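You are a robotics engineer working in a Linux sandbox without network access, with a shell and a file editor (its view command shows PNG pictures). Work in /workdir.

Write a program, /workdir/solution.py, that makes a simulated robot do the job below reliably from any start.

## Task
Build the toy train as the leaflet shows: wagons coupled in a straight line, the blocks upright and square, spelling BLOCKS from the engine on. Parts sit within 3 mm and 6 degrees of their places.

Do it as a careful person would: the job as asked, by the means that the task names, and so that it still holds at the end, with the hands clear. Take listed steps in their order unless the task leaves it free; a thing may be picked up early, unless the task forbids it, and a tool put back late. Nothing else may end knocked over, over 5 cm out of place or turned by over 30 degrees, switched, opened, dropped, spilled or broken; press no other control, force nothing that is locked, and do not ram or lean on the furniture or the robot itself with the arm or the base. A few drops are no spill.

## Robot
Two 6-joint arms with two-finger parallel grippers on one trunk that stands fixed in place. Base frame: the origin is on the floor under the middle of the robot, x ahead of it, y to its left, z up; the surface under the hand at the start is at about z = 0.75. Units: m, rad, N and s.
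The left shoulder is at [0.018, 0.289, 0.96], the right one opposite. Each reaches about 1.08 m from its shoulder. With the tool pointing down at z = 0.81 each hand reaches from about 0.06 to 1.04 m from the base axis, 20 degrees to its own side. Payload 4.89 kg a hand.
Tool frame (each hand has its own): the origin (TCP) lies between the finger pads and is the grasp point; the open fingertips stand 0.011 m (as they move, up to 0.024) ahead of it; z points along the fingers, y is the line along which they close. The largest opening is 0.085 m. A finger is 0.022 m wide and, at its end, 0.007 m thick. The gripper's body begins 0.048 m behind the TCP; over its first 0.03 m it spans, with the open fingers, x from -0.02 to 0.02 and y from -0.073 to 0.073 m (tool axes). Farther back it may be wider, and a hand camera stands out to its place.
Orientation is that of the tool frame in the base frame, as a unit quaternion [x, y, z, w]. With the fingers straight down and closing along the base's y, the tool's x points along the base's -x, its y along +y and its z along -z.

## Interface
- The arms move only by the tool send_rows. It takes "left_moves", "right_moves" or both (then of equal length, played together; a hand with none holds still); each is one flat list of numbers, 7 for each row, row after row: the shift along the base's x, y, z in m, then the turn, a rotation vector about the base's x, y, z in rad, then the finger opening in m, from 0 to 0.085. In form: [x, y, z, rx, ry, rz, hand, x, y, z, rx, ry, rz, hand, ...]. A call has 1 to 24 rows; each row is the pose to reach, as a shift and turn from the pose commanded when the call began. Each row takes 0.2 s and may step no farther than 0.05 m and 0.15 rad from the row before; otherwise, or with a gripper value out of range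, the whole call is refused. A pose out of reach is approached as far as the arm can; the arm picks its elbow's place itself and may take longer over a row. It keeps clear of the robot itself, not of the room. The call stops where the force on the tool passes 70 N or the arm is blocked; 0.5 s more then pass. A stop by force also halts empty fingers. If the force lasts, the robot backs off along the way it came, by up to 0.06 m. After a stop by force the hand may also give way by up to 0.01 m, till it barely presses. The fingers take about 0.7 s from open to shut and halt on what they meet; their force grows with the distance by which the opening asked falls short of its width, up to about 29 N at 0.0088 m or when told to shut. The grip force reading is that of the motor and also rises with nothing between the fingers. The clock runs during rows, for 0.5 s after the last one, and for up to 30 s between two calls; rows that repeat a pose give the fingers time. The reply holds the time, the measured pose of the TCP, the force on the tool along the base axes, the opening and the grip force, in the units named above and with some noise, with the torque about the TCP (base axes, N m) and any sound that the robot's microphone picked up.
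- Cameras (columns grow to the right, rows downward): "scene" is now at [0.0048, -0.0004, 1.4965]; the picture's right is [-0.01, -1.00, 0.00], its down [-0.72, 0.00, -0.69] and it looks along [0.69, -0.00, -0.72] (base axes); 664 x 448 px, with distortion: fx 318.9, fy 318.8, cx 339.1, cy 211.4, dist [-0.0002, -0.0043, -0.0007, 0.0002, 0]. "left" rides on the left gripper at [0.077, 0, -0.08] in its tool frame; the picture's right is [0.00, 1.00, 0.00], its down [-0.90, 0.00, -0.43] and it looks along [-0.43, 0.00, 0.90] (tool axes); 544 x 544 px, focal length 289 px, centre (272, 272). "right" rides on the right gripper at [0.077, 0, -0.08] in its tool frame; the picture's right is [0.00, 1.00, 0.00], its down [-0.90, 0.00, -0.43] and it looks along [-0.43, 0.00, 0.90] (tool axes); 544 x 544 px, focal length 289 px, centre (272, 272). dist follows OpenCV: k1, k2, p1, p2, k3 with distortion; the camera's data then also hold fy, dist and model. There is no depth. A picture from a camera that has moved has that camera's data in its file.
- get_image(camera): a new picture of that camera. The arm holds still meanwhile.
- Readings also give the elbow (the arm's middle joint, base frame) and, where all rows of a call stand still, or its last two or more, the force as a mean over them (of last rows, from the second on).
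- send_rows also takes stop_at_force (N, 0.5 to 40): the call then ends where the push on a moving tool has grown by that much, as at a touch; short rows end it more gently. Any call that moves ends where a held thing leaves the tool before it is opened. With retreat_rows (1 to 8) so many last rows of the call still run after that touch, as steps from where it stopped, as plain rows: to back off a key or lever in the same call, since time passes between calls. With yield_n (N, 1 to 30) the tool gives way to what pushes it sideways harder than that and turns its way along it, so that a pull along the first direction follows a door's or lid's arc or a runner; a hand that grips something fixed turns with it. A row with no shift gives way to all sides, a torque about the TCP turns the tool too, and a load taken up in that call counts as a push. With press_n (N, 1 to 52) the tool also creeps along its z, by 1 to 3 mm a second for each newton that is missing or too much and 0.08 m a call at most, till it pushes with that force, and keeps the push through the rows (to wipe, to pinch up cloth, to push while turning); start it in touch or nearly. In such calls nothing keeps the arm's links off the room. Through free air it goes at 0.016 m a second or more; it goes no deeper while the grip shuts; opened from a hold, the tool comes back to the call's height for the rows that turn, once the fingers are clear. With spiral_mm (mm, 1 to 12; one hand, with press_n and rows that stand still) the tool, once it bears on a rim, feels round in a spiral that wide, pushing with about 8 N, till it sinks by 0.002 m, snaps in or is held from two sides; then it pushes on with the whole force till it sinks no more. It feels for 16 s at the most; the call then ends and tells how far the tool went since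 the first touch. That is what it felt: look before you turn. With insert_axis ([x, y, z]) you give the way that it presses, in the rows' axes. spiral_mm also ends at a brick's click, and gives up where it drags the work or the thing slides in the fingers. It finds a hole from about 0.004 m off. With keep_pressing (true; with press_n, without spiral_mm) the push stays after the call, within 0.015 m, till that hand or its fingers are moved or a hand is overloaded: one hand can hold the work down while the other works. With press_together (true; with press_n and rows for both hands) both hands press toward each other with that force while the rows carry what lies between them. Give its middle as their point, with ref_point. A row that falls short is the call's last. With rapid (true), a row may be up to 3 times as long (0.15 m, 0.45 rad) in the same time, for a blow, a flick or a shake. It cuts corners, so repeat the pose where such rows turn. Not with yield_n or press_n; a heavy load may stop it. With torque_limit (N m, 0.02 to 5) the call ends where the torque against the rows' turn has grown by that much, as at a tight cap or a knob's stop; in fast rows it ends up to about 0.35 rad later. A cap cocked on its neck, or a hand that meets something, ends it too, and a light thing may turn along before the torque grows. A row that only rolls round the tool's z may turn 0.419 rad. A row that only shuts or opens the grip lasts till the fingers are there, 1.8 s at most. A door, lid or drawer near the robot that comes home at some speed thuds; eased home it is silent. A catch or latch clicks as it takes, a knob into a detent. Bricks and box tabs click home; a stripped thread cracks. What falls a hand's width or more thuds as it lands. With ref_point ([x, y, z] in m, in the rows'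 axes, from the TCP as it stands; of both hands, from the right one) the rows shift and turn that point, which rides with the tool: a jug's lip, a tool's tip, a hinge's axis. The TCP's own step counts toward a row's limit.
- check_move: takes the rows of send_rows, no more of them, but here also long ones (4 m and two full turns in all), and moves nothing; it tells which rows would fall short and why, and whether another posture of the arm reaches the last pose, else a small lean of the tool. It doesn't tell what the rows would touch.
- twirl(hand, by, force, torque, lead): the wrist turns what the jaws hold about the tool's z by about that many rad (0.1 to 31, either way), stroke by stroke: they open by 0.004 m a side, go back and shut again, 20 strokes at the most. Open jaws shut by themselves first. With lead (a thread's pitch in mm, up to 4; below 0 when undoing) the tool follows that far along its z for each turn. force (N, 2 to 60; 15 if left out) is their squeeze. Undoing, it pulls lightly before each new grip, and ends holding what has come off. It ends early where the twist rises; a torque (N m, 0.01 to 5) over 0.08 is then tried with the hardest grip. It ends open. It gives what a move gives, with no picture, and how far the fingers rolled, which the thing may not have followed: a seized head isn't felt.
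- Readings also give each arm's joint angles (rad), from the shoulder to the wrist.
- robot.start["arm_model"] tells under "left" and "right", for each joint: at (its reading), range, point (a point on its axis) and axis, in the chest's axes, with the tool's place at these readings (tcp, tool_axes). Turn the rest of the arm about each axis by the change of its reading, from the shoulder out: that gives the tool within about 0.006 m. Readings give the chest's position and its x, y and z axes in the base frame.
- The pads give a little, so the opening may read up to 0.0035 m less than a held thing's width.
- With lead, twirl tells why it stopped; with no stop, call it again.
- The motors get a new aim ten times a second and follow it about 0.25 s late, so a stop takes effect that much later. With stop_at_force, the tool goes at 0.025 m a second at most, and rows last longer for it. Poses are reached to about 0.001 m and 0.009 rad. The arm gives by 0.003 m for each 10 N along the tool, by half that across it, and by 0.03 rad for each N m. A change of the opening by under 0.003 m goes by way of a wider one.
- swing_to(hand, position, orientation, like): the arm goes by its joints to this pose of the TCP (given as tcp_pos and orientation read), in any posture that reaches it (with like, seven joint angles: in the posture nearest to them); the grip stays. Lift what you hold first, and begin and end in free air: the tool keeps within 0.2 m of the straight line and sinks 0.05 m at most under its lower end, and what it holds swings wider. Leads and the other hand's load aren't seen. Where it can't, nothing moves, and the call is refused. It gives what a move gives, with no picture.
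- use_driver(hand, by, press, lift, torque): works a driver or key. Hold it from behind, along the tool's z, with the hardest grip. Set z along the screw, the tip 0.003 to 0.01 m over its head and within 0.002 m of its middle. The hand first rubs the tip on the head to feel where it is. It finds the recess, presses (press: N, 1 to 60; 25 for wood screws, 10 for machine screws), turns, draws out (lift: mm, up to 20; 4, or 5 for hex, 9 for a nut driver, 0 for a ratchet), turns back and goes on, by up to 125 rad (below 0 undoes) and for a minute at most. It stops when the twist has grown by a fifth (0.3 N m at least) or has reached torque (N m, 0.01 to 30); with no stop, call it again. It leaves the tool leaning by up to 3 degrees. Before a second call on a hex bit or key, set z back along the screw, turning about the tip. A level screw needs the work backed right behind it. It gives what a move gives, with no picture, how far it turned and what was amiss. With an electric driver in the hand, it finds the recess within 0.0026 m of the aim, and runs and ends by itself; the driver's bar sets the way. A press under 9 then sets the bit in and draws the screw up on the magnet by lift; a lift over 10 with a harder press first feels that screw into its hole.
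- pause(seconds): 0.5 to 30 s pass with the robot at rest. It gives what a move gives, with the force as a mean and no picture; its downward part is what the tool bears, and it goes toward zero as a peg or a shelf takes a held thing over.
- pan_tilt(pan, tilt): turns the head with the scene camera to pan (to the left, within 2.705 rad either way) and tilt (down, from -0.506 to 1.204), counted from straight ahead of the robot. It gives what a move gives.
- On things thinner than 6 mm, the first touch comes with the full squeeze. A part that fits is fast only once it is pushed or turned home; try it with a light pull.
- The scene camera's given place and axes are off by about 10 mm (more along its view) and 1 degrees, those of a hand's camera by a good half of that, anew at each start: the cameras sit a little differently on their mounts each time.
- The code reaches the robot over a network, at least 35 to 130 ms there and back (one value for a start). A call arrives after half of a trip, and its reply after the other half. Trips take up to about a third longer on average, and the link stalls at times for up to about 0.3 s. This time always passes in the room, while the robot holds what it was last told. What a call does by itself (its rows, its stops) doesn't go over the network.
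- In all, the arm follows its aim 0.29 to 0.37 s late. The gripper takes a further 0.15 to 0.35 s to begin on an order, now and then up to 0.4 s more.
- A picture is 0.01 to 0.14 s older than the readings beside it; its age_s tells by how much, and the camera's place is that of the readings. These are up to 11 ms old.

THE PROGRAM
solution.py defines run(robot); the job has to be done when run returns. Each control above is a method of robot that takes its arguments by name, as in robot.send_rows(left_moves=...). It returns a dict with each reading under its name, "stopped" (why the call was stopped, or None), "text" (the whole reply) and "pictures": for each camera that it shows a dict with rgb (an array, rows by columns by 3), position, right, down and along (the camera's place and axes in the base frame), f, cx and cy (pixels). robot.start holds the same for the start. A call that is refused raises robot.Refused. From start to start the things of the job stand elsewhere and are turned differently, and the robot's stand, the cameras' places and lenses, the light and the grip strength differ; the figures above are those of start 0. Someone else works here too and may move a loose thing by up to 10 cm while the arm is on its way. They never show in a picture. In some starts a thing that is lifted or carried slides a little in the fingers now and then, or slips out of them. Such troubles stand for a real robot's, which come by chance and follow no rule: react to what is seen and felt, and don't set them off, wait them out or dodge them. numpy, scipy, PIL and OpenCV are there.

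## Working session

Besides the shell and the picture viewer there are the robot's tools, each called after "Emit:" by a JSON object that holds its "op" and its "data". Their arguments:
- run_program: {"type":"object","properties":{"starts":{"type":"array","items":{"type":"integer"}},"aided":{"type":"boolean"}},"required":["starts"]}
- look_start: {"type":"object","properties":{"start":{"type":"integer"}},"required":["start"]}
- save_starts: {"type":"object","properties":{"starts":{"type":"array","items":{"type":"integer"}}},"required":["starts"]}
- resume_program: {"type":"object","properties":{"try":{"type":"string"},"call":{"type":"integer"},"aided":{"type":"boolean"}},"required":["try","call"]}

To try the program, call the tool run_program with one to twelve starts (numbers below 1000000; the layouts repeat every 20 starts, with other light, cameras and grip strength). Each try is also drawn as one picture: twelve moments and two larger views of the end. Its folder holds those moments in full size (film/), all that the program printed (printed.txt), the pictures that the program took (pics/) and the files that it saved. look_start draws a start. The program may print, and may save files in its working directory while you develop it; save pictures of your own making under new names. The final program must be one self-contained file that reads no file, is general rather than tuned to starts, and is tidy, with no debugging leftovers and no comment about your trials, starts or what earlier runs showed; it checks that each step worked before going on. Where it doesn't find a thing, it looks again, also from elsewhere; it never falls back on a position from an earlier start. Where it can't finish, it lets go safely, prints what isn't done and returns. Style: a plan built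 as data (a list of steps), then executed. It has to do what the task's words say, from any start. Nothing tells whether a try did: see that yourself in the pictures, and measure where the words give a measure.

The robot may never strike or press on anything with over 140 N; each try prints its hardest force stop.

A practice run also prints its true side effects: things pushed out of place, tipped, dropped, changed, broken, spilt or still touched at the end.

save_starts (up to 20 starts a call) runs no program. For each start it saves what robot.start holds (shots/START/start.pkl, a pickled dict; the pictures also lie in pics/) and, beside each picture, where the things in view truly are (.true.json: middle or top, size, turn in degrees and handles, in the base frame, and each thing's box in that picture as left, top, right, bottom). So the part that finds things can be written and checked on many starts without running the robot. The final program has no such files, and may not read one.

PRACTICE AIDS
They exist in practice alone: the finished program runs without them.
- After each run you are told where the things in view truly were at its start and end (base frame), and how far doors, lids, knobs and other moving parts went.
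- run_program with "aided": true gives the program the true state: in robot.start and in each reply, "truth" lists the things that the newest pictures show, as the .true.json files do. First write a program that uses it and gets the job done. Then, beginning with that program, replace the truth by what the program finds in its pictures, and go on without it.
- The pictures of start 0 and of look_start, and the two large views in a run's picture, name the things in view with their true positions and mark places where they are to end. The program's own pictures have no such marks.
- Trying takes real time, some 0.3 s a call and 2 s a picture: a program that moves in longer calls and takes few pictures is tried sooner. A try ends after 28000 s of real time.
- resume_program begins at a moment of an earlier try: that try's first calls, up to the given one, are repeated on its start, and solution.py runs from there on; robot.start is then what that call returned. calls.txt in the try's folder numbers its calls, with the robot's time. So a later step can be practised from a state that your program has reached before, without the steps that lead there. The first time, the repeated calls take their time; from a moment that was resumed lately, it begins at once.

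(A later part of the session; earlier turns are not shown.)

```bash
cd /workdir; cat src/c_arm.py src/d_scene.py
```

```text
# ---------------------------------------------------------------- the arms

DOWN = np.diag([-1.0, 1.0, -1.0])


class Setback(Exception):
    """Something did not go as meant; the step is tried again after a new look."""


class Impasse(Exception):
    """Trying again would not help."""


class Arm:
    """One arm: its reach, its moves, its fingers and its camera."""
    UPPER, FORE, LINK, TOOL, OFFSET = 0.425, 0.392, 0.1, 0.242, 0.133
    RADII = (0.045, 0.052, 0.049, 0.06)         # of the links, from the hand to the forearm
    ROLL_LIMIT, BEND_LIMIT, SWING_LIMIT = 2.9, 0.9, 1.05

    def __init__(self, robot, name):
        self.robot, self.name, self.reply = robot, name, robot.start
        self.side = 1 if name == "left" else -1
        self.base = np.add(robot.start["chest position"], robot.start["arm_model"][name]["point"][0])
        self.opening = MAX_OPENING
        self.mount = np.eye(4)          # true camera pose in the reported one
        self.bias = np.eye(4)           # tool pose by the camera in the tool pose as read
        self.colour = None              # the board's colour in this camera
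        self.held, self.grip = None, None       # the part in the fingers, its pose in the tool frame
        self.missed = []                # poses that the arm was sent to and did not reach
        self.home = pose((0.3, 0.42 * self.side, 1.12), DOWN)

    @property
    def reading(self):
        R = Rotation.from_quat(self.reply[self.name + "_orientation"]).as_matrix()
        return pose(self.reply[self.name + "_tcp_pos"], R)

    @property
    def tool(self):
        return self.reading @ self.bias

    @property
    def resting(self):
        return np.linalg.norm(self.tool[:3, 3] - self.home[:3, 3]) < 0.02

    @property
    def width(self):
        return float(np.clip(self.reply[self.name + "_width"], 0, MAX_OPENING))

    @property
    def is_squeezing(self):
        return self.width > self.opening + 0.003

    def wrist(self, point, axis):
        """The wrist's centre, the arm plane's radial and normal, and the last link's direction."""
        centre = point - self.TOOL * axis
        away = centre - self.base
        heading = np.arctan2(away[1], away[0]) + self.side * np.arcsin(
            min(1.0, self.OFFSET / np.hypot(away[0], away[1])))
        radial = np.array([np.cos(heading), np.sin(heading), 0])
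        normal = np.cross(UP, radial)
        return centre, radial, normal, unit(np.cross(axis, normal))

    def roll(self, T):
        """The last joint's angle at a pose."""
        link = self.wrist(T[:3, 3], T[:3, 2])[3]
        return float(np.arctan2(link @ T[:3, 1], -link @ T[:3, 0]))

    def rolled(self, point, axis, roll):
        x = turn(axis * roll) @ -self.wrist(point, axis)[3]
        return pose(point, np.c_[x, np.cross(axis, x), axis])

    def links(self, T):
        """Balls (x, y, z, radius) along the wrist and forearm; None if the pose is out of reach."""
        centre, radial, normal, link = self.wrist(T[:3, 3], T[:3, 2])
        bend = centre - self.LINK * link
        out, rise = (bend - self.base) @ radial, bend[2] - self.base[2]
        span = np.hypot(out, rise)
        if (out < 0.08 or not 0.25 < span < 0.803 or abs(self.roll(T)) > self.ROLL_LIMIT
                or self.side * T[:3, 2] @ normal > np.sin(self.BEND_LIMIT)
                or -self.side * np.arctan2(radial[1], radial[0]) > self.SWING_LIMIT
                or any(is_near(T, P, 0.03, 15 * DEG) for P in self.missed)):
            return None
        lift = np.arctan2(rise, out) + np.arccos(
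            (span ** 2 + self.UPPER ** 2 - self.FORE ** 2) / (2 * span * self.UPPER))
        elbow = self.base + self.UPPER * (np.cos(lift) * radial + np.sin(lift) * UP)
        chain = [T[:3, 3] - 0.16 * T[:3, 2], centre, bend, bend + self.side * 0.127 * normal, elbow]
        balls = np.vstack([np.linspace((*a, r), (*b, r), 8) for a, b, r in zip(chain, chain[1:], self.RADII)])
        other_home = self.home[:2, 3] * (1, -1)
        crowded = np.linalg.norm(np.vstack([balls[:, :2], T[:2, 3]]) - other_home, axis=1).min() < 0.22
        return None if crowded else balls

    def between(self, A, B, stride):
        """Poses from A to B in a straight line, each within one row's step of the last."""
        rolls, lean = (self.roll(A), self.roll(B)), swing(A[:3, 2], B[:3, 2])
        count = int(np.linalg.norm(B[:3, 3] - A[:3, 3]) / stride) + 1
        while True:
            poses = [self.rolled(A[:3, 3] + t * (B[:3, 3] - A[:3, 3]), turn(t * lean) @ A[:3, 2],
                                 rolls[0] + t * (rolls[1] - rolls[0]))
                     for t in np.linspace(0, 1, count + 1)]
            most = max(np.linalg.norm(rotvec_of(Q[:3, :3] @ P[:3, :3].T)) for P, Q in zip(poses, poses[1:]))
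            if most < 0.14 or count > 200:
                return poses[1:]
            count = int(count * most / 0.135) + 1

    def send(self, poses, **options):
        """Play poses as rows; returns why the arm stopped on the way, or None."""
        aim = self.tool
        for start in range(0, len(poses), 20):
            chunk = poses[start:start + 20]
            rows = [np.r_[T[:3, 3] - aim[:3, 3], rotvec_of(T[:3, :3] @ aim[:3, :3].T), self.opening]
                    for T in chunk]
            self.reply = self.robot.send_rows(**{self.name + "_moves": np.ravel(rows).tolist()}, **options)
            aim = chunk[-1]
            stopped = self.reply["stopped"]
            if not stopped and not is_near(aim, self.tool, 0.009, 4 * DEG):
                stopped = "fell short of its aim"
            if stopped:
                if ("short" in stopped or "blocked" in stopped) and aim is not self.home:
                    self.missed.append(aim)
                return stopped
        return None

    def move(self, *waypoints, stride=None, **options):
        stride = stride or (0.03 if self.held else 0.045)
        legs = zip((self.tool, *waypoints), waypoints)
        return self.send([T for A, B in legs for T in (*self.between(A, B, stride), B)], **options)

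    def vantage(self, target, distance, bearing, slant):
        """A pose within reach from which the camera looks at a point, slanting towards the bearing."""
        R = turn(bearing * UP) @ turn((0, np.arccos(CAMERA[2, 2]) - slant, 0)) @ DOWN
        ideal = target - R @ (distance * CAMERA[:3, 2] + CAMERA[:3, 3])
        handy = np.array([0.45, 0.25 * self.side, ideal[2]])
        for share in np.linspace(0, 1, 17):
            T = pose(ideal + share * (handy - ideal), R)
            if self.links(T) is not None and T[0, 3] > 0.25:
                return T
        return None

    def set_fingers(self, opening):
        self.opening = float(np.clip(opening, 0, MAX_OPENING))
        return self.send([self.tool] * 2)

    def picture(self):
        picture = self.robot.get_image(camera=self.name)["pictures"][self.name]
        view = View(picture, self.name, self.width, self.mount)
        self.bias = inverse(self.reading) @ view.tool
        return view


# ---------------------------------------------------------------- what is where

TABLE = 0.75
# The room kept free for the furniture, as boxes of (low, high) corners in the board's frame.
# The open case is its inside and three walls; their y counts from where the case begins.
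CASE = np.array([[(-0.28, 0, -0.1), (0.45, 0.55, 0.19)], [(-0.28, 0, -0.1), (0.45, 0.02, 0.211)],
                 [(-0.28, 0, -0.1), (-0.17, 0.55, 0.211)], [(0.17, 0, -0.1), (0.45, 0.55, 0.211)]])
LEAFLET = np.array([[(0.214, -0.31, -0.1), (0.45, 0.25, 0.275)]])
LEAFLET_LEAN = 27 * DEG
SLIDES = grid(np.arange(-18, 19, 3), np.arange(-18, 19, 3), [0], [0], [0], (-10, -5, 0, 5, 10))
SHIFTS = grid(*[np.arange(-16, 17, 4)] * 3, [0], [0], [0])
TUMBLES = [np.eye(3)] + [turn(tilt * DEG * turn(bearing * DEG * UP)[0])
                         for tilt in (20, 40) for bearing in range(0, 360, 45)]


def gap_to(points, solids):
    """The least distance from some points to some placed solids; negative inside."""
    gap, middle = 0.03, points.mean(0)
    spread = np.linalg.norm(points - middle, axis=1).max()
    for solid, T in solids:
        centre = apply(T, solid.centre)
        if np.linalg.norm(centre - middle) < spread + solid.radius + gap:
            near = points[np.square(points - centre).sum(1) < (solid.radius + max(gap, 0)) ** 2]
            if len(near):
                gap = min(gap, solid.distance((near - T[:3, 3]) @ T[:3, :3]).min())
    return gap


def gap_to_boxes(points, boxes):
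    """How far each point is from the nearest of some upright boxes; negative inside."""
    beyond = np.maximum(boxes[:, :1] - points, points - boxes[:, 1:])
    return (np.linalg.norm(np.maximum(beyond, 0), axis=2) + np.minimum(beyond.max(2), 0)).min(0)


def distinct(shape, poses, most=3):
    """Some poses without those that repeat an earlier one, and with only so many at one place."""
    kept = []
    for T in poses:
        near = [twist for twist in (twist_between(shape, T, P) for P in kept) if np.linalg.norm(twist[:3]) < 30]
        if len(near) < most and all(np.abs(twist[3:]).max() > 25 for twist in near):
            kept.append(T)
    return kept


class Scene:
    """The poses of the board and the parts, kept up to date from pictures."""

    def __init__(self, board):
        self.board = board
        self.case = BOARD_HALF[1] + 0.012       # the y at which the case begins
        self.poses = {}
        self.seats = {}                 # for each part on a peg, the vehicle and its pose on it

    def centre(self, name):
        return apply(self.poses[name], SHAPES[name].centre)

    def host_of(self, name):
        return self.seats[name][0] if name in self.seats else None

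    def load(self, name, T):
        """The poses of the parts on a vehicle's pegs, if it stood at T."""
        return {rider: T @ seat for rider, (host, seat) in self.seats.items() if host == name}

    def put(self, name, T, host=None):
        """Note a part's pose, and the vehicle that carries it; its own load goes along."""
        self.poses.update({name: T, **self.load(name, T)})
        self.seats.pop(name, None)
        if host:
            self.seats[name] = (host, inverse(self.poses[host]) @ T)

    def forget(self, name):
        for part in (name, *self.load(name, np.eye(4))):
            self.poses.pop(part, None)
        self.seats.pop(name, None)

    def around(self, name, T, reach=0.25):
        """The solids of the other parts near a part at T."""
        return [piece for other, P in {**self.poses, **self.load(name, T)}.items()
                if other != name and np.linalg.norm(P[:3, 3] - T[:3, 3]) < reach
                for piece in placed(SHAPES[other], P)]

    def topmost(self, name):
        """The part that has to come off first if this one is to be lifted; itself if it is free."""
        feet = {other: apply(T, RING if SHAPES[other] is WAGON else SHAPES[other].centre)
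                for other, T in self.poses.items()}
        while True:
            del feet[name]
            solids = placed(SHAPES[name], self.poses[name])
            above = [other for other, foot in feet.items() if cast(foot, -UP[None], solids)[0][0] >= 0]
            if not above:
                return name
            name = above[-1]

    def ground(self, points):
        """The height of the board or the table under each point."""
        local = apply(inverse(self.board), points)
        return self.board[2, 3] - BOARD_THICKNESS * (np.abs(local[..., :2]) > BOARD_HALF).any(-1)

    def grounded(self, shape, T):
        """A pose raised or lowered until the part touches the ground."""
        points = apply(T, np.vstack([shape.vertices, shape.skin]))
        return shifted(T, (self.ground(points) - points[:, 2]).max() * UP)

    def levelled(self, shape, T):
        """The nearest pose in which a part lies flat on the ground."""
        ups = [R[2] for R in (np.eye(3), *shape.rests)]
        up = T[2, :3]
        if shape.symmetry == 0:
            ups = [np.r_[unit(up[:2]) * np.hypot(*u[:2]), u[2]] for u in ups]
        elif shape.symmetry > 1:
            ups = np.vstack([np.eye(3), -np.eye(3)])
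        up = T[:3, :3] @ max(ups, key=lambda u: u @ up)
        return self.grounded(shape, turned_about(T, apply(T, shape.centre), turn(swing(up, UP))))

    def flat_poses(self, shape, T):
        """Flat poses for a part seen roughly at T; a round one looks much alike in all of them."""
        yield self.levelled(shape, T)
        for R in (np.eye(3), *shape.rests) if shape.symmetry == 0 else ():
            for yaw in range(0, 360 if abs(R[2, 2]) < 0.9 else 1, 30):
                yield self.grounded(shape, level(*apply(T, shape.centre), yaw * DEG) @ resting(shape, R))

    def lies_flat(self, name):
        shape, T = SHAPES[name], self.poses[name]
        return np.abs(twist_between(shape, T, self.levelled(shape, T))).max() < 0.3

    def furniture_gap(self, points):
        """How far each point is from the case and from the leaflet, which leans back."""
        local = apply(inverse(self.board), points)
        upright = local - np.outer(local[:, 2] * np.tan(LEAFLET_LEAN), (1, 0, 0))
        return np.minimum(gap_to_boxes(local - (0, self.case, 0), CASE), gap_to_boxes(upright, LEAFLET))

    def measure_case(self, views):
        """Find where the pale foot of the clear case begins on the table."""
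        ys = np.arange(BOARD_HALF[1] + 0.008, BOARD_HALF[1] + 0.08, MM)
        points = apply(self.board, grid(ys, np.linspace(-0.12, 0.12, 25), [-BOARD_THICKNESS])[:, [1, 0, 2]])
        starts = []
        for view in nearest_views(views, points.mean(0), 4):
            uv = view.project(points)
            shown = sample(view.clear, uv).reshape(len(ys), -1).all(0)
            wooden = (view.evidence("table", uv) + view.evidence("wood", uv)).reshape(len(ys), -1)
            if shown.sum() > 8 and apply(inverse(self.board), view.eye)[1] < ys[0] - 0.03:
                pale = np.median(wooden[:, shown], axis=1) < 0.5
                starts.append(ys[-1 - np.argmin(pale[::-1])] if not pale.all() else ys[0])
        if starts:
            self.case = np.median(starts)

    def settle(self, name, T, views):
        """Fit a part from a rough pose, both lying flat and leaning; the better one with its score."""
        shape = SHAPES[name]
        T = fit(shape, T, views, self.around(name, T), LOOSE, (9, 7, 6, 5, 4, 3))
        others, on_ground = self.around(name, T), self.grounded(shape, T)
        flats = [fit(shape, P, views, others, STANDING, (4, 3, 2, 1.5)) for P in self.flat_poses(shape, T)]
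        leaning = fit(shape, T, views, others, LEANING, (3, 2, 1.5),
                      on_ground if T[2, 3] - on_ground[2, 3] < 5 * MM else T)
        unsupported = min(abs(self.grounded(shape, leaning)[2, 3] - leaning[2, 3]),
                          max(0.0, gap_to(apply(leaning, shape.skin), others)))
        rated = [((judge(shape, P, views, others) or 0) + bonus, P)
                 for bonus, P in [(0.04, flat) for flat in flats] + [(-15 * unsupported, leaning)]]
        return max(rated, key=lambda item: item[0])

    def track(self, name, views):
        """Refit a part where it is believed to be: True, False, or None if the pictures do not tell."""
        shape, T = SHAPES[name], self.poses[name]
        host, others = self.host_of(name), self.around(name, T)
        T = fit(shape, T, views, others, STILL if host or self.lies_flat(name) else LEANING, (6, 4, 3, 2, 1.5))
        score = judge(shape, T, views, others)
        if score is None:
            return None
        if (score < SURE or shape.symmetry == 0) and not host:
            again, moved = self.settle(name, best_twist(shape, T, views, others, SLIDES)[1], views)
            if again > score + 0.12:
                if shape.symmetry > 1 and np.abs(twist_between(shape, T, moved)).max() > 8:
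                    return False            # it may have toppled too, so it has to be found anew
                score, T = again, moved
        if score >= SEEN:
            self.put(name, T, host)
            return True
        return None if host and (score > GONE or self.topmost(name) != name) else False

    def overhead(self, views, near=None):
        """A map of the whole work place, or of the surroundings of a point."""
        if near is None:
            return Overhead(views, self.board, (-0.42, -0.68), (0.3, 0.52))
        middle = apply(inverse(self.board), near)[:2]
        return Overhead(views, self.board, middle - 0.24, middle + 0.24)

    def taken(self, overhead, counts):
        """The cells of a map that the furniture and some solids of the known parts cover."""
        taken = self.furniture_gap(apply(overhead.frame, overhead.cells)) < 0.016
        taken = np.uint8(taken).reshape(overhead.size)
        for name, T in self.poses.items():
            for solid in filter(counts, SHAPES[name].solids):
                body = apply(inverse(overhead.frame) @ T, solid.vertices)
                corners = ((body[:, :2] - overhead.low) / overhead.CELL).round().astype(np.int32)[:, ::-1]
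                cv2.fillConvexPoly(taken, cv2.convexHull(corners.copy()), 1)
        return taken > 0

    def lying_poses(self, shape, rests, overhead, count):
        """Rough poses in which a part may lie on the ground."""
        for T in distinct(shape, guesses(shape, rests, overhead, self.taken(overhead, bool)))[:count]:
            views = nearest_views(overhead.views, apply(T, shape.centre), 5)
            yield self.grounded(shape, best_twist(shape, self.grounded(shape, T), views, [], SLIDES)[1])

    def tumbled_poses(self, shape, rests, overhead):
        """Rough poses in which a part may lie on or against other parts."""
        taken = self.taken(overhead, lambda solid: solid.paint == shape.solids[0].paint and not shape.is_vehicle)
        rated = []
        for floor in (0.012, 0.036, 0.064):
            for T in distinct(shape, guesses(shape, rests, overhead, taken, floor))[:3]:
                views = nearest_views(overhead.views, apply(T, shape.centre), 3)
                rated += [best_twist(shape, T @ turned_about(np.eye(4), shape.centre, R), views, [], SHIFTS)
                          for R in TUMBLES]
        yield from distinct(shape, [T for _, T in sorted(rated, key=lambda item: -item[0])], 6)[:10]

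    def rough_poses(self, shape, overhead, tumbled):
        """Where to try a shape: on the ground first, and if it may have tumbled, anywhere."""
        usual = [np.eye(3)] if shape.is_vehicle else [np.eye(3), *shape.rests]
        yield from self.lying_poses(shape, usual, overhead, 8)
        if tumbled:
            for R in shape.rests if shape.is_vehicle else ():
                yield from self.lying_poses(shape, [R], overhead, 3)
            yield from self.tumbled_poses(shape, usual, overhead)

    def find(self, name, overhead, tumbled):
        """Search the pictures for a part and note the pose that fits best, if any does."""
        shape, best = SHAPES[name], (SEEN, None, [])
        for count, T in enumerate(self.rough_poses(shape, overhead, tumbled)):
            views = nearest_views(overhead.views, apply(T, shape.centre), 5)
            score, T = self.settle(name, T, views)
            bodies = [(solid, P) for other, P in self.poses.items() for solid in SHAPES[other].solids[:1]]
            if score > best[0] and gap_to(apply(T, shape.skin), bodies) > -4 * MM:
                best = (score, T, views)
            if best[0] > SURE and count >= shape.is_vehicle:
                break
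        score, T, views = best
        if T is None:
            return
        if shape.symmetry < 2:          # turned end for end, these have nearly the same outline
            half_turn = turn(np.pi * UP) if shape.is_vehicle else INVERTED
            again, other = self.settle(name, T @ turned_about(np.eye(4), shape.centre, half_turn), views)
            T = other if again > score else T
        if shape.marking:
            T = self.settle(name, which_way_up(shape, T, views, self.around(name, T)), views)[1]
        if shape.symmetry == 0:
            T = T @ level(0, 0, 0, np.arctan2(T[2, 1], T[2, 0]))
        if shape.two_sided:
            T = max(shape.twins(T), key=lambda P: P[2, 2])
        self.put(name, T)

    def calibrate(self, views, arms, reaches):
        """Fit the cameras' mounts, the table's height, the board and the known parts together."""
        names = list(self.poses)
        things = [(BOARD, STANDING)] + [(SHAPES[n], STANDING if self.lies_flat(n) else LEANING) for n in names]
        hands = [arm.name for arm in arms]
        for reach in reaches:
            poses = [self.board] + [self.poses[n] for n in names]
            normal = block_diag(*[stiffness((6, 6, 6, 0.7, 0.7, 0.7))] * len(arms),
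                                *[prior for _, prior in things], 1.0)
            pull = np.zeros(len(normal))
            pull[-1] = (TABLE + BOARD_THICKNESS - self.board[2, 3]) / MM
            for k, (name, (shape, _), T) in enumerate(zip([None, *names], things, poses)):
                others = self.around(name, T, 0.25 if name else 1.0)
                for view in views:
                    error, weight, of_part, of_camera = edge_terms(view, shape, T, others, reach)
                    slopes = np.c_[of_camera, of_part, of_part[:, 2]]
                    index = np.r_[6 * hands.index(view.hand) + np.arange(6), 6 * (len(arms) + k) + np.arange(6), -1]
                    normal[np.ix_(index, index)] += slopes.T @ (slopes * weight[:, None])
                    pull[index] += slopes.T @ (weight * error)
            change = np.linalg.solve(normal, pull)
            twists = change[:-1].reshape(-1, 6)
            for arm, twist in zip(arms, twists):
                arm.mount = arm.mount @ pose(twist[:3] * MM, turn(twist[3:] * DEG))
            poses = [shifted(twisted(shape, T, twist), change[-1] * MM * UP)
                     for (shape, _), T, twist in zip(things, poses, twists[len(arms):])]
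            self.board = level(*poses[0][:3, 3], yaw_of(poses[0]))
            self.poses.update(zip(names, poses[1:]))
            for view in views:
                view.pose = view.given @ arms[hands.index(view.hand)].mount
        for view in views:
            view.mask_hand()
```

```bash
cd /workdir; cat src/e_planner.py
```

```text
# ---------------------------------------------------------------- choosing grips and places

TRAIN_SPAN = (-0.075, 0.445)        # from the engine's middle to both ends of the train
LANE = 0.06                         # half the width that is kept clear along the train
HOVER = 0.07                        # from how far off the hand looks at a part and comes to it
LINK_MARGIN = 0.02                  # kept between the arm's links and the work
MIDDLE_PEG = 8                      # its index among a vehicle's solids
# How far the pads may stop short of a full grip, and stand beside the part's middle, in mm.
PAD_PLACES = [(0, 0), (3, 0), (6, 0), (3, -7), (3, 7)]
CUBE_PAD_PLACES = [(16, 0), (3, -15), (3, 15), (16, -12), (16, 12)]


@lru_cache(maxsize=None)
def grips(shape):
    """The ways to hold a shape: tool poses in its frame, widths and costs."""
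    if shape.symmetry == 0:
        closings = [turn(angle * DEG * UP)[:, 1] for angle in range(0, 360, 30)]
    else:
        closings = [sign * axis for axis in np.eye(3) for sign in (1, -1)
                    if axis[1] or not shape.is_vehicle]
    body = np.vstack([solid.vertices for solid in shape.solids[:1 + (shape.symmetry == 0)]])
    all_round, from_above = (*range(0, 360, 15), 172.5, 187.5), np.arange(165, 196, 7.5)
    # What the fingers close on, its middle, their direction, its turns about that, and the cost.
    ways = [(body, shape.centre, closing, all_round, 0) for closing in closings]
    if shape.symmetry == 0:
        ways += [(body, shape.centre, sign * UP, all_round, 30) for sign in (1, -1)]
    if shape.symmetry == 4:
        ways += [(body, shape.centre, corner, from_above, 20) for corner in unit(grid((1, -1), (1, -1), [0]))]
    if shape.is_vehicle:        # a toppled one is righted by the deck's edge and by its middle peg
        handle = shape.solids[MIDDLE_PEG]
        for sign, y in grid((1, -1), (-0.017, 0.017)):
            ways.append((body, shape.centre + (0, y, 0), sign * UP, (90, 270), 60))
        for closing in grid((1.0, -1.0), [0], [0]):
            ways.append((handle.vertices, np.r_[handle.centre[:2], 0.046], closing, all_round, 60))
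    found, places = [], PAD_PLACES + (CUBE_PAD_PLACES if min(shape.size) > 30 else [])
    for points, middle, closing, angles, cost in ways:
        width = np.ptp(points @ closing)
        for angle, (short, aside) in itertools.product(angles, places):
            along = turn(closing * angle * DEG) @ np.eye(3)[0 if closing[2] else 2]
            tool = (pose(middle, np.c_[np.cross(closing, along), closing, along])
                    @ level(aside * MM, 0, (shape.reach_in - short) * MM - fingertip(width)))
            hand = apply(tool, gripper(round(width / MM) + 9)[1])
            if gap_to(hand, placed(shape, np.eye(4))) > 2 * MM:
                found.append((tool, width, cost + 0.1 * short ** 2 + 5 * abs(aside) + 3 * (width > 0.06)))
    return tuple(np.array(column) for column in zip(*found))


@dataclass
class Stance:
    """What it takes to have the hand round a part at one place."""
    cost: float
    opening: float
    in_the_way: frozenset
    roll: float
    away: np.ndarray            # the direction from which the hand comes


@dataclass
class Transfer:
    """One pick and one put with the same grip."""
    cost: float
    arm: Arm
    hold: np.ndarray            # the tool's pose in the part's frame
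    width: float
    pick: Stance
    put: Stance
    target: np.ndarray
    arrives: bool = False       # the target is the goal, not a place on the way


class Planner:
    """Finds grips, free places and clear ways in a scene."""

    def __init__(self, scene, arms):
        self.scene, self.arms = scene, arms
        self.line = None                # the engine's pose in the finished train
        self.fixed = set()              # the parts that are built in

    def gaps(self, arm, tool, opening, name=None, cargo=np.zeros((0, 3))):
        """The room between an arm and everything but the named part; None if out of reach."""
        scene, balls = self.scene, arm.links(tool)
        if balls is None:
            return None
        points = np.vstack([apply(tool, gripper(round(opening / MM))[1]), cargo])
        heights = balls[:, 2] - balls[:, 3] - LINK_MARGIN - scene.board[2, 3]
        gaps = {"ground": min((points[:, 2] - scene.ground(points)).min(), heights.min()),
                "furniture": min(scene.furniture_gap(points).min(),
                                 (scene.furniture_gap(balls[:, :3]) - balls[:, 3]).min())}
        low, balls = points[points[:, 2] < scene.board[2, 3] + 0.125], balls[heights < 0.125]
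        for other in scene.poses.keys() - {name}:
            shape, T, centre = SHAPES[other], scene.poses[other], scene.centre(other)
            near = low[np.square(low - centre).sum(1) < (shape.radius + 0.02) ** 2]
            if len(near):
                gaps[other] = gap_to(near, placed(shape, T))
            if np.any(np.linalg.norm(balls[:, :3] - centre, axis=1) < shape.radius + 0.1):
                gap = (cdist(apply(T, shape.skin), balls[:, :3]) - balls[:, 3]).min() - LINK_MARGIN
                gaps[other] = min(gap, gaps.get(other, gap))
        return gaps

    def stance(self, arm, name, T, hold, width):
        """The best finger opening for a grip on a part at T; None if there is none."""
        tool = T @ hold
        # The deck of a toppled vehicle overhangs its pegs, so the hand comes along its own axis.
        away = -tool[:3, 2] if SHAPES[name].is_vehicle and T[2, 2] < -0.3 else UP
        if any(arm.links(shifted(tool, (HOVER + 0.01) * direction)) is None for direction in (UP, away)):
            return None
        tips = apply(tool, grid((-0.011, 0.011), (-width / 2, width / 2), [fingertip(width)]))
        if (tips[:, 2] - self.scene.ground(tips)).min() < 1.5 * MM:
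            return None
        awkward = 10 * max(0.0, -0.05 - arm.side * tool[1, 3]) + 2 * (abs(arm.roll(tool)) > 2.6)
        options = []
        for cost, margin in ((awkward, 0.018), (awkward + 2, 0.009)):
            opening = min(width + margin, MAX_OPENING)
            gaps = self.gaps(arm, tool, opening, name)
            if gaps is None:
                return None
            ground, furniture = gaps.pop("ground"), gaps.pop("furniture")
            touched = frozenset(other for other, gap in gaps.items() if gap < 2 * MM)
            if ground < 1.5 * MM or furniture < 0 or touched & self.fixed:
                continue
            tight = [max(0.0, 0.009 - gap) / 0.003 for other, gap in gaps.items()
                     if other not in self.fixed and other not in touched]
            cost += (40 * len(touched) + 100 * (furniture < 4 * MM)
                     + np.square(tight + [max(0.0, 0.024 - furniture) / 0.004]).sum())
            options.append(Stance(cost, opening, touched, arm.roll(tool), away))
            if cost < awkward + 2:
                break
        return min(options, key=lambda option: option.cost, default=None)

    def transfer(self, name, start, targets, known):
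        """The cheapest transfer of a part from a pose to one of some (cost, pose) targets."""
        holds, widths, costs = grips(SHAPES[name])

        def leaning(T):
            tools = T @ holds
            tilt = np.arccos(np.clip(-tools[:, 2, 2], -1, 1)) / DEG
            return np.where((tilt < 62) & (np.abs(tools[:, 2, 1]) < 0.85), (tilt / 15) ** 2, np.inf)

        def stance(arm, T, index):
            key = (arm, ((T @ holds[index]).round(4) + 0.0).tobytes())
            if key not in known:
                known[key] = self.stance(arm, name, T, holds[index], widths[index])
            return known[key]

        floor = costs + leaning(start)
        bounds = np.array([extra + floor + leaning(T) + 1.5 * np.abs((T @ holds)[:, :3, 1] @ self.line[:3, 0])
                           for extra, T in targets]).ravel()
        best = None
        for k in np.argsort(bounds):
            if bounds[k] >= (best.cost if best else np.inf):
                break
            target, index = targets[k // len(holds)][1], k % len(holds)
            for arm in self.arms:
                pick = stance(arm, start, index)
                put = pick and stance(arm, target, index)
                if put:
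                    cost = (bounds[k] + pick.cost + put.cost + 0.4 * abs(put.roll - pick.roll)
                            + 0.15 * abs(pick.roll - arm.roll(arm.tool)) + 1.0 * arm.resting)
                    if best is None or cost < best.cost:
                        best = Transfer(cost, arm, holds[index], widths[index], pick, put, target)
        return best

    def in_lane(self, points, span=TRAIN_SPAN, line=None):
        local = apply(inverse(self.line if line is None else line), points)
        return ((np.abs(local[..., 1]) < LANE) & (local[..., 0] > span[0] - 0.015)
                & (local[..., 0] < span[1] + 0.015))

    def lane_users(self, span=TRAIN_SPAN, line=None):
        """The loose parts that lie in a stretch of the train's lane."""
        return [name for name, T in self.scene.poses.items() if name not in self.fixed
                and self.in_lane(apply(T, SHAPES[name].skin), span, line).any()]

    def cornered(self):
        """The parts so close to the case that the train might bar the only way to them."""
        scene = self.scene
        return [name for name, T in scene.poses.items()
                if apply(inverse(scene.board) @ T, SHAPES[name].skin)[:, 1].max() > scene.case - 0.03]

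    def suits(self, line):
        """Whether a train behind an engine at this pose would stand on the board and within reach."""
        corners = apply(line, grid(TRAIN_SPAN, (-0.036, 0.036), [0]))
        return ((np.abs(apply(inverse(self.scene.board), corners)[:, :2]) < BOARD_HALF).all()
                and np.abs(corners[:, 0] - 0.6).max() < 0.24 and self.scene.furniture_gap(corners).min() > 0.06)

    def choose_line(self):
        """Lay the train's lane along the board, where both arms reach it and little is in the way."""
        board = self.scene.board
        lines = [board @ level(x, y, 0, -np.pi / 2)
                 for x, y in grid(np.arange(-0.15, 0.06, 0.005), np.arange(0.06, 0.27, 0.02))]

        def effort(line):
            users = set(self.lane_users(line=line)) - {"chassis"}
            return (sum(1 + SHAPES[name].is_vehicle for name in users) + 4 * abs(line[1, 3] - 0.185)
                    + 2 * abs(line[0, 3] - 0.58) + 30 * max(0.0, line[0, 3] - 0.68))
        self.line = min(lines, key=effort)

    def free_places(self, name, near, orientations):
        """For each orientation, the best spot to set a part down outside the lane, with its cost."""
        scene, shape, cell = self.scene, SHAPES[name], 0.005
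        low, size = np.array([-0.5, -0.7]), (200, 280)
        cells = apply(scene.board, grid(low[0] + cell * np.arange(size[0]), low[1] + cell * np.arange(size[1]), [0]))
        free = np.uint8(scene.furniture_gap(cells) > 0.07).reshape(size)
        for other in scene.poses.keys() - {name}:
            at = (apply(inverse(scene.board) @ scene.poses[other], SHAPES[other].skin)[:, :2] - low) / cell
            free[tuple(np.clip(at.round().astype(int), 0, np.array(size) - 1).T)] = 0
        room = cv2.distanceTransform(free, cv2.DIST_L2, 5) * cell
        spots = apply(scene.board, grid(np.arange(-0.32, 0.16, 0.015), np.arange(-0.4, 0.38, 0.015), [0]))
        spots = spots[(spots[:, 0] > 0.36) & (spots[:, 0] < 0.8)]
        places = []
        for R in orientations:
            rest = resting(shape, R)
            outline = cv2.convexHull(np.float32(apply(rest, shape.vertices)[:, :2]))[:, 0]
            outline = np.vstack([apply(rest, shape.skin[::len(shape.skin) // 40 + 1]),
                                 np.c_[outline, np.zeros(len(outline))]])
            points = spots[:, None] + outline
            local = apply(inverse(scene.board), points)[..., :2]
            rim = (np.abs(local) - BOARD_HALF).max(2)
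            gap = sample(room, (local - low)[..., ::-1] / cell).min(1)
            cost = (8 * np.linalg.norm(spots - near, axis=1) + 2 * (rim.min(1) > 0)
                    + (np.maximum(0, 0.06 - gap) / 0.015) ** 2)
            cost[(gap < 0.015) | self.in_lane(points).any(1) | ((rim.max(1) > -0.004) & (rim.min(1) < 0.025))] = np.inf
            if np.isfinite(cost.min()):
                places.append((cost.min(), scene.grounded(shape, shifted(rest, spots[np.argmin(cost)]))))
        return places

    def stages(self, name):
        """Places at which to regrip a part or to leave it for later."""
        scene, shape = self.scene, SHAPES[name]
        now = scene.levelled(shape, scene.poses[name])[:3, :3]
        sides = [(0, np.eye(3))] + [(6, now)] * int(now[2, 2] < 0.9)
        if now[2, 2] < -0.4:
            lying = shape.rests[0] if shape.symmetry == 0 else LYING
            sides += [(3, lying @ turn(k * np.pi / 2 * UP)) for k in range(0, 4, 1 + shape.is_vehicle)]
        middle = np.array([0.55, 0, scene.board[2, 3]])
        return [(cost + extra + penalty, T)
                for penalty, R in sides for extra, near in ((0, scene.centre(name)), (1, middle))
                for cost, T in self.free_places(name, near, [turn(k * np.pi / 4 * UP) @ R for k in range(8)])]

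    def park(self, name):
        return self.transfer(name, self.scene.poses[name], self.stages(name), {})

    def route(self, name, goal):
        """The next transfer on a part's way to a goal, by way of regrips where need be."""
        start, known = self.scene.poses[name], {}
        onward = [(0, T) for T in SHAPES[name].twins(goal)]
        direct = self.transfer(name, start, onward, known)
        if direct:
            direct.arrives = True
            if direct.cost < 22:
                return direct
        stages = self.stages(name)
        for _ in range(3):
            moves = [(cost, T, self.transfer(name, T, onward, known)) for cost, T in stages]
            onward = [(0.3 * cost + move.cost + 8, T) for cost, T, move in moves if move]
            first = self.transfer(name, start, onward, known)
            if first or direct:
                return min(filter(None, (direct, first)), key=lambda move: move.cost)
        return None

    def evasions(self, name):
        """Ways to slide a vehicle away from a part: the vehicle, its shift, a handle and its grip."""
        scene = self.scene
        skin = apply(scene.poses[name], SHAPES[name].skin)
        for vehicle in sorted(self.fixed - scene.seats.keys() - {name}):
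            T = scene.poses[vehicle]
            if gap_to(skin, placed(SHAPES[vehicle], T)) < 0.015:
                shift = -0.018 * np.sign(apply(inverse(T), scene.centre(name))[1]) * T[:3, 1]
                for handle, P in {vehicle: T, **scene.load(vehicle, T)}.items():
                    move = self.transfer(handle, P, [(0, P)], {})
                    if move and not move.pick.in_the_way:
                        yield vehicle, shift, handle, move

    def leeway(self, arm, T):
        """The gaps round an arm, with what it holds, at a pose; None if out of reach."""
        if not arm.held:
            return self.gaps(arm, T, arm.opening)
        return self.gaps(arm, T, arm.width, arm.held, apply(T @ arm.grip, SHAPES[arm.held].skin))

    def is_clear(self, arm, T, margin):
        gaps = self.leeway(arm, T)
        return gaps is not None and min(gaps.values()) > margin

    def way(self, arm, T):
        """Waypoints that take the tool to T: up, across as low as is clear, and down."""
        def raised(P, height):
            return shifted(P, max(0.0, height - P[2, 3]) * UP)

        def pulled_in(P, share):
            return shifted(P, share * (np.array([0.45, 0.2 * arm.side, P[2, 3]]) - P[:3, 3]))

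        def is_free(points, margin):
            return all(self.is_clear(arm, P, margin)
                       for A, B in zip(points, points[1:]) for P in arm.between(A, B, 0.025))

        lowest, is_stranded = min(arm.tool[2, 3], T[2, 3]), arm.links(arm.tool) is None
        for height, share in sorted(itertools.product(np.arange(0, 0.3, 0.025), (0, 0.15, 0.5)),
                                    key=lambda item: item[0] + 0.8 * item[1]):
            start, end = raised(arm.tool, lowest + height), raised(T, lowest + height)
            across = [pulled_in(start, share), pulled_in(end, share)]
            # At the edge of its reach the arm cannot go straight up or down; it does so on a slant.
            start = arm.tool if arm.links(start) is None and not is_stranded else start
            end = T if arm.links(end) is None else end
            if (is_free(across, 0.014) and is_free([across[1], end, T], 0)
                    and (is_stranded or is_free([start, across[0]], 0))):
                points = [start, *across, end]
                return [P for P, Q in zip(points, points[1:] + [T]) if not np.allclose(P, Q, atol=1e-5)] + [T]
        raise Setback(f"the {arm.name} arm has no clear way")
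```

```bash
cd /workdir; cat src/f_builder.py
```

```text
# ---------------------------------------------------------------- the plan

@dataclass(frozen=True)
class Step:
    """One thing to do. A part's place is given in the frame of a vehicle, its host."""
    action: str
    part: str = ""
    host: str = ""
    x: float = 0                # the place along the host, mm
    z: float = 0                # the height of the part's underside there, mm
    entry: float = 0            # how far the part goes down over its peg or pin, mm

    def __str__(self):
        return f"{self.action} {self.part}".strip()


PLAN = [
    Step("survey"),
    Step("stand", "chassis"),
    Step("mount", "boiler", "chassis", x=-31, z=28, entry=52),
    Step("mount", "cab", "chassis", x=40, z=28, entry=56),
    Step("mount", "funnel", "chassis", x=-48, z=62, entry=18),
    Step("mount", "dome", "chassis", x=-14, z=62, entry=11),
    Step("mount", "roof", "chassis", x=40, z=74, entry=10),
    Step("couple", "wagon 1", "chassis", entry=16),
    Step("couple", "wagon 2", "wagon 1", entry=16),
    Step("mount", "block B", "wagon 1", x=-47, z=28, entry=28),
    Step("mount", "block L", "wagon 1", x=0, z=28, entry=28),
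    Step("mount", "block O", "wagon 1", x=47, z=28, entry=28),
    Step("mount", "block C", "wagon 2", x=-47, z=28, entry=28),
    Step("mount", "block K", "wagon 2", x=0, z=28, entry=28),
    Step("mount", "block S", "wagon 2", x=47, z=28, entry=28),
    Step("inspect"),
    Step("straighten", "wagon 1", "chassis", x=173),
    Step("straighten", "wagon 2", "chassis", x=346),
]
# Each hand's pictures of the work place: the point looked at (board frame, y towards the hand's
# side), and the bearing and slant of the look in degrees.
SURVEY = [(0.0, 0.24, 0, 15), (0.03, 0.02, -20, 42), (0.0, 0.28, 80, 32),
          (0.0, 0.04, -80, 34), (-0.08, 0.25, -140, 14), (0.08, 0.22, 25, 40)]
OUTER_PEGS = np.array([(-47, 0, 0), (47, 0, 0)]) * MM
TOUCH, SLIDE = 6, 15            # N, at which a move stops in free air and while sliding a vehicle
TRIES = 24                      # transfers and setbacks for one step


# ---------------------------------------------------------------- carrying it out

class Builder:
    """Carries out steps: looks, picks, puts, checks, and recovers from setbacks."""

    def __init__(self, robot):
        self.robot = robot
        self.arms = [Arm(robot, "left"), Arm(robot, "right")]
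        self.scene = self.planner = None
        self.focus = None               # where the last thing was done
        self.inspected = False          # nothing was handled since the train was looked over

    # ------------------------------------------------------------ moving and looking

    def travel(self, arm, T):
        """Bring a tool to a pose through free air, with the other arm out of the way."""
        for other in self.arms:
            if other is not arm and not other.resting:
                self.go(other, *self.planner.way(other, other.home))
        self.go(arm, *self.planner.way(arm, T))

    def go(self, arm, *waypoints, **options):
        stopped = arm.move(*waypoints, **options)
        if stopped:
            raise Setback(f"the {arm.name} arm {stopped}")

    def approach(self, arm, T, force=TOUCH):
        """Bring a tool exactly to a pose close by, ready to stop at a touch."""
        self.go(arm, T, stride=0.01, stop_at_force=force)

    def look(self, arm):
        view = arm.picture()
        arm.colour = view.board_colour(self.scene.board, arm.colour)
        if arm.colour is None:
            raise Setback(f"the {arm.name} camera does not see the board")
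        view.classify(arm.colour)
        if arm.held:
            self.measure_grip(arm, view)
            view.mask_hand(placed(SHAPES[arm.held], view.tool @ arm.grip))
        return view

    def measure_grip(self, arm, view):
        """See how the held part lies in the fingers now."""
        if not arm.is_squeezing:
            raise Setback(f"the {arm.held} slipped out of the fingers")
        shape, axes = SHAPES[arm.held], view.tool[:3, :3]
        expected = view.tool @ arm.grip
        T = fit(shape, expected, [view], [], stiffness((1, 0.4, 1, 0.6, 1, 0.6), axes), (5, 4, 3, 2, 2))
        score = judge(shape, T, [view], []) or 0
        if score < 0.85:
            slides = grid(np.arange(-14, 15, 2), [0], np.arange(-8, 21, 2), [0], np.arange(-36, 37, 6), [0])
            rough = best_twist(shape, expected, [view], [], slides @ np.kron(np.eye(2), axes.T))[1]
            for start in (expected, rough):
                slid = fit(shape, start, [view], [], stiffness((4, 0.4, 4, 0.6, 5, 0.6), axes), (9, 7, 5, 3, 2, 2))
                again = judge(shape, slid, [view], []) or 0
                if again > score + 0.12:
                    score, T = again, slid
        if score < 0.3:
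            raise Setback(f"the {arm.held} is not seen in the fingers")
        arm.grip = inverse(view.tool) @ T
        self.scene.put(arm.held, T)

    def look_from(self, arm, target, distance, bearing, slant):
        """A picture of a point, from farther off where there is no room; none if out of reach."""
        arm.opening = MAX_OPENING
        for farther in np.arange(0, 0.25, 0.03):
            T = arm.vantage(target, distance + farther, bearing * DEG * arm.side, slant * DEG)
            if T is not None and self.planner.is_clear(arm, T, 0.04):
                self.travel(arm, T)
                return [self.look(arm)]
        return []

    def look_everywhere(self, offset=(0, 0)):
        board = self.scene.board
        return [view for arm in self.arms for x, y, bearing, slant in SURVEY
                for view in self.look_from(arm, apply(board, (x + offset[0], (y + offset[1]) * arm.side, 0)),
                                           0.42, bearing, slant)]

    def look_around(self, point):
        """A few close pictures of one place."""
        arm = self.arm_for(point)
        return [view for bearing, slant in ((0, 20), (60, 35), (-50, 30))
                for view in self.look_from(arm, point, 0.3, bearing, slant)]

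    def arm_for(self, point):
        return max(self.arms, key=lambda arm: arm.side * point[1] + 0.2 * (not arm.resting))

    def take_stock(self, views, near=None):
        """Check the known parts against pictures, and search these for the missing ones."""
        scene = self.scene
        for name in SHAPES:
            if name in scene.poses and scene.track(name, nearest_views(views, scene.centre(name), 4)) is False:
                scene.forget(name)
        overhead = scene.overhead(views, near)
        for tumbled, name in itertools.product((False, True) if near is None else (True,), SHAPES):
            if name not in scene.poses:
                scene.find(name, overhead, tumbled)

    def confirm(self, name, views, complaint, host=None):
        """Refit a part, and before it the vehicle that it depends on; complain if it is gone."""
        scene = self.scene
        host = host or scene.host_of(name)
        if host:
            scene.track(host, views)
        if scene.track(name, views) is False:
            scene.forget(name)
            raise Setback(f"the {name} {complaint}")

    def search(self, names):
        """Look again, and from other places, until the named parts are known."""
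        offsets = [(0, 0), (-0.14, 0.08), (0.06, -0.1)]
        while missing := [name for name in names if name not in self.scene.poses]:
            if not offsets:
                raise Impasse("not found: " + ", ".join(missing))
            self.take_stock(self.look_everywhere(offsets.pop(0)))

    # ------------------------------------------------------------ picking and putting

    def grasp(self, name, move):
        """Close the fingers on a part; returns its pose in the tool frame."""
        arm, scene, shape = move.arm, self.scene, SHAPES[name]
        planned = scene.poses[name]
        self.focus, self.inspected = scene.centre(name), False
        arm.opening = move.pick.opening
        self.travel(arm, shifted(planned @ move.hold, HOVER * move.pick.away))
        self.confirm(name, [self.look(arm)], "is not where it was")
        found = shape.nearest_twin(scene.poses[name], planned)
        if np.abs(twist_between(shape, planned, found)).max() > 5:
            raise Setback(f"the {name} has moved")
        for distance in (HOVER / 2, 0):
            self.approach(arm, shifted(found @ move.hold, distance * move.pick.away))
        arm.set_fingers(move.width - 0.014)
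        if not -0.009 < arm.width - move.width < 0.0035:
            raise Setback(f"the fingers did not close on the {name}")
        # The pads centre and square the part, but leave it where it is along them.
        twist = twist_between(shape, inverse(move.hold), inverse(arm.tool) @ found)
        return twisted(shape, inverse(move.hold), twist * (1, 0, 1, 0, 1, 0))

    def pick(self, name, move):
        arm = move.arm
        arm.held, arm.grip = name, self.grasp(name, move)
        self.scene.put(name, arm.tool @ arm.grip)
        self.go(arm, shifted(arm.tool, HOVER * UP))
        self.look(arm)

    def put(self, move, step=None):
        """Set the held part down at the transfer's target, or at its place in the train."""
        arm, scene = move.arm, self.scene
        name, shape = arm.held, SHAPES[arm.held]
        entry, host = (step.entry * MM, step.host) if step else (0, "")

        def goal():
            T = shape.nearest_twin(self.goal(step), move.target) if host else move.target
            return shape.nearest_twin(T, T @ move.hold @ arm.grip) if shape.symmetry == 0 else T

        def tool_at(height):
            return shifted(goal() @ inverse(arm.grip), height * UP)

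        def is_lined_up():
            self.look(arm)
            error = twist_between(shape, scene.poses[name], shape.nearest_twin(goal(), scene.poses[name]))
            return np.hypot(*error[:2]) < 1.2 and np.abs(error[3:]).max() < 1.5

        hover = max(entry + 0.04, 0.06)
        self.travel(arm, tool_at(hover))
        self.focus = goal()[:3, 3]
        for _ in range(4):
            view = self.look(arm)
            if host and scene.track(host, [view]) is False:
                raise Setback(f"the {host} is not where it was")
            for _ in range(3 if host else 0):
                self.approach(arm, tool_at(entry + 0.006))
                if is_lined_up():
                    break
                self.go(arm, tool_at(entry + 0.018))
            arm.move(tool_at(entry + 0.003), tool_at(-0.003), stride=0.005, stop_at_force=TOUCH)
            if not arm.is_squeezing:
                raise Setback(f"the {name} slipped out of the fingers")
            if (arm.tool @ arm.grip)[2, 3] - goal()[2, 3] < (0.0025 if host else 0.006):
                break
            self.go(arm, shifted(arm.tool, (tool_at(hover)[2, 3] - arm.tool[2, 3]) * UP))
        else:
            raise Setback(f"the {name} does not go down to its place")
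        scene.put(name, goal(), None if shape.is_vehicle else host)
        self.release(arm, move.put.opening)
        self.confirm(name, [self.look(arm)], "did not stay where it was put", host)

    def release(self, arm, opening):
        arm.set_fingers(opening)
        arm.held = None
        self.go(arm, shifted(arm.tool, HOVER * UP))

    def make_room(self, name):
        """Slide the train aside if a part lies so close to it that it cannot be gripped."""
        for vehicle, shift, handle, move in self.planner.evasions(name):
            self.grasp(handle, move)
            self.approach(move.arm, shifted(move.arm.tool, shift), SLIDE)
            self.scene.put(vehicle, shifted(self.scene.poses[vehicle], shift))
            self.release(move.arm, move.put.opening)
            return

    def set_aside(self, arm):
        """Put the held part down at a free place, as it lies in the fingers, to be found anew."""
        name, scene, planner = arm.held, self.scene, self.planner
        scene.put(name, arm.tool @ arm.grip)
        hold, options = inverse(arm.grip), []
        for (cost, T), spare in itertools.product(planner.stages(name), (0.003, 0.015)):
            stance = planner.stance(arm, name, shifted(T, spare * UP), hold, arm.width)
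            if stance:
                cost += stance.cost + abs(stance.roll - arm.roll(arm.tool)) + spare / MM
                options.append((cost, T, stance))
        if not options:
            raise Impasse(f"there is no room for the {name}")
        _, T, stance = min(options, key=lambda option: option[0])
        self.travel(arm, shifted(T @ hold, 0.06 * UP))
        arm.move(shifted(T @ hold, -0.01 * UP), stride=0.005, stop_at_force=TOUCH)
        self.release(arm, stance.opening)
        scene.forget(name)

    def free_hands(self):
        """Get both hands empty, open and up."""
        scene = self.scene
        for arm in self.arms:
            if arm.held and not arm.is_squeezing:
                scene.forget(arm.held)
                arm.held, self.focus = None, np.r_[arm.tool[:2, 3], scene.board[2, 3]]
            if not arm.held and arm.is_squeezing:
                arm.set_fingers(arm.width + 0.016)
            if arm.tool[2, 3] < scene.board[2, 3] + 0.15:
                self.go(arm, shifted(arm.tool, (scene.board[2, 3] + 0.15 - arm.tool[2, 3]) * UP))
            if arm.held:
                self.set_aside(arm)

    def recover(self, step, thoroughly):
        """After a setback: free the hands and see how things now lie."""
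        self.free_hands()
        if thoroughly:
            if step.part not in self.planner.fixed:
                self.scene.forget(step.part)
            self.take_stock(self.look_everywhere())
        self.take_stock(self.look_around(self.focus), self.focus)

    # ------------------------------------------------------------ the steps

    def survey(self, step):
        """Find the board, calibrate the hand cameras on it, find the parts and choose the line."""
        views = [View(picture, None if camera == "scene" else camera)
                 for camera, picture in self.robot.start["pictures"].items()]
        board = locate_board(views, TABLE + BOARD_THICKNESS)
        for pan, tilt in ((0, 0.9), (0.4, 0.7), (-0.4, 0.7)):
            if board is None:
                self.robot.pan_tilt(pan=pan, tilt=tilt)
                view = View(self.robot.get_image(camera="scene")["pictures"]["scene"])
                board = locate_board([view], TABLE + BOARD_THICKNESS)
        if board is None:
            raise Impasse("the work board is not in sight")
        self.scene, self.focus = Scene(board), board[:3, 3]
        self.planner = Planner(self.scene, self.arms)
        views = self.look_everywhere()
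        self.scene.calibrate(views, self.arms, (24, 20, 14, 10, 6, 4, 3, 2))
        self.scene.measure_case(views)
        self.take_stock(views)
        self.scene.calibrate(views, self.arms, (3, 2, 1.5))
        self.planner.choose_line()

    def transfer(self, step):
        """Move a step's part nearer to its place, or else one part that hinders this."""
        name, scene, planner = step.part, self.scene, self.planner
        self.search([name, step.host] if step.host else [name])
        goal, move = self.goal(step), None
        hindering = [name] if scene.topmost(name) != name else []
        if SHAPES[name].is_vehicle and not hindering:
            along = apply(inverse(planner.line) @ goal, SHAPES[name].vertices)[:, 0]
            hindering = planner.lane_users((along.min(), along.max())) + planner.cornered()
            hindering = [other for other in hindering if other != name]
        if not hindering:
            move = planner.route(name, goal)
        for _ in range(4):
            if move:
                hindering = sorted(move.pick.in_the_way | move.put.in_the_way)
            if not hindering:
                break
            moves = [(other, planner.park(other)) for other in map(scene.topmost, hindering)]
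            name, move = min(moves, key=lambda item: item[1].cost if item[1] else np.inf)
            hindering = []
        if move is None:
            self.make_room(name)
            raise Setback(f"there was no way to take the {name}")
        self.pick(name, move)
        self.put(move, step if move.arrives else None)

    def inspect(self, step):
        """Look the whole train over."""
        points = [apply(self.planner.line, (x, 0, 0.03)) for x in (0.0, 0.173, 0.346)]
        points.sort(key=lambda point: self.arm_for(point).resting)
        self.take_stock([view for point in points for bearing in (-25, 40)
                         for view in self.look_from(self.arm_for(point), point, 0.25, bearing, 30)])
        self.inspected = True

    def straighten(self, step):
        """Slide a coupled wagon into the engine's line without lifting it."""
        name, goal = step.part, self.goal(step)
        move = self.planner.transfer(name, self.scene.poses[name], [(0, goal)], {})
        if move is None:
            raise Setback(f"there is no way to take the {name}")
        arm, grip = move.arm, self.grasp(name, move)
        for _ in range(6):
            if out_of_line(arm.tool @ grip, goal) < 0.7 * MM:
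                break
            self.approach(arm, goal @ inverse(grip), SLIDE)
        self.scene.put(name, self.scene.levelled(WAGON, arm.tool @ grip))
        self.release(arm, move.put.opening)

    def goal(self, step):
        """Where a step's part belongs, given where its host stands."""
        if step.action == "stand":
            return self.planner.line
        host = self.scene.poses[step.host]
        if step.action == "couple":
            return level(*apply(host, PIN * (1, 1, 0)), yaw_of(self.planner.line)) @ level(*-RING[:2], 0)
        return host @ level(step.x * MM, 0, step.z * MM)

    def is_done(self, step):
        if self.planner is None or self.planner.line is None:
            return False
        if not step.part:
            return step.action == "survey" or self.inspected
        if not {step.part, step.host or step.part} <= self.scene.poses.keys():
            return False
        shape, T, goal = SHAPES[step.part], self.scene.poses[step.part], self.goal(step)
        error = twist_between(shape, shape.nearest_twin(goal, T), T)
        shift, angle = np.linalg.norm(error[:3]), np.linalg.norm(error[3:])
        is_level = abs(error[2]) < 2 and np.hypot(*error[3:5]) < 2
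        if step.action == "stand":
            is_loaded = bool(self.scene.load(step.part, T))
            return is_level and ((shift < 12 and angle < 4) or (is_loaded and self.planner.suits(T)))
        if step.action == "couple":
            return is_level and angle < 12 and np.linalg.norm(apply(T, RING) - apply(goal, RING)) < 4 * MM
        if step.action == "mount":
            return shift < 3 and angle < 4
        return out_of_line(T, goal) < 2 * MM

    def open_steps(self, plan):
        """The steps that are not done; what the others have built is to be left alone."""
        undone, built = [], set()
        for step in plan:
            if not self.is_done(step):
                undone.append(step)
            elif step.part:
                built.add(step.part)
                if step.action == "stand":
                    self.planner.line = self.scene.poses[step.part]
                if step.action == "mount":
                    self.scene.put(step.part, self.scene.poses[step.part], step.host)
        if self.planner:
            self.planner.fixed = built
        return undone

    def carry_out(self, plan):
        """Work at the first open step until there is none."""
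        actions = {"survey": self.survey, "stand": self.transfer, "mount": self.transfer,
                   "couple": self.transfer, "inspect": self.inspect, "straighten": self.straighten}
        tries, setbacks, finished, upset = Counter(), Counter(), set(), False
        while undone := self.open_steps(plan):
            step = undone[0]
            finished.update(plan[:plan.index(step)])
            tries[step] += 1
            if tries[step] > TRIES:
                raise Impasse(f"too many tries to {step}")
            try:
                if upset and step.action != "survey":
                    self.recover(step, thoroughly=setbacks[step] % 3 == 2)
                    setbacks[step] += 1
                elif step in finished and not self.inspected:
                    finished.remove(step)           # no work is taken apart without a fresh look
                    self.inspect(step)
                else:
                    actions[step.action](step)
                upset = False
            except (Setback, self.robot.Refused) as setback:
                print(f"{step}: {setback}")
                upset = True

    def withdraw(self):
        """Leave the hands empty and clear; a part that can go nowhere else is lowered where it is."""
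        for _ in range(3 if self.planner else 0):
            try:
                self.free_hands()
                for arm in self.arms:
                    if not arm.resting:
                        self.go(arm, *self.planner.way(arm, arm.home))
                return
            except (Setback, Impasse, self.robot.Refused) as setback:
                print(f"withdraw: {setback}")
            for arm in self.arms:
                if arm.held:
                    arm.move(shifted(arm.tool, (TABLE - arm.tool[2, 3]) * UP), stride=0.01, stop_at_force=TOUCH)
                    arm.set_fingers(arm.width + 0.016)
                    arm.held = None


def out_of_line(T, goal):
    """How far a wagon's outer pegs stand beside their places."""
    return np.linalg.norm((apply(T, OUTER_PEGS) - apply(goal, OUTER_PEGS))[:, :2], axis=1).max()


def run(robot):
    builder = Builder(robot)
    try:
        builder.carry_out(PLAN)
    except Impasse as impasse:
        print(f"Giving up: {impasse}")
    finally:
        builder.withdraw()
    undone = builder.open_steps(PLAN)
    print("Not done: " + ", ".join(map(str, undone)) if undone else "The train is built.")
```

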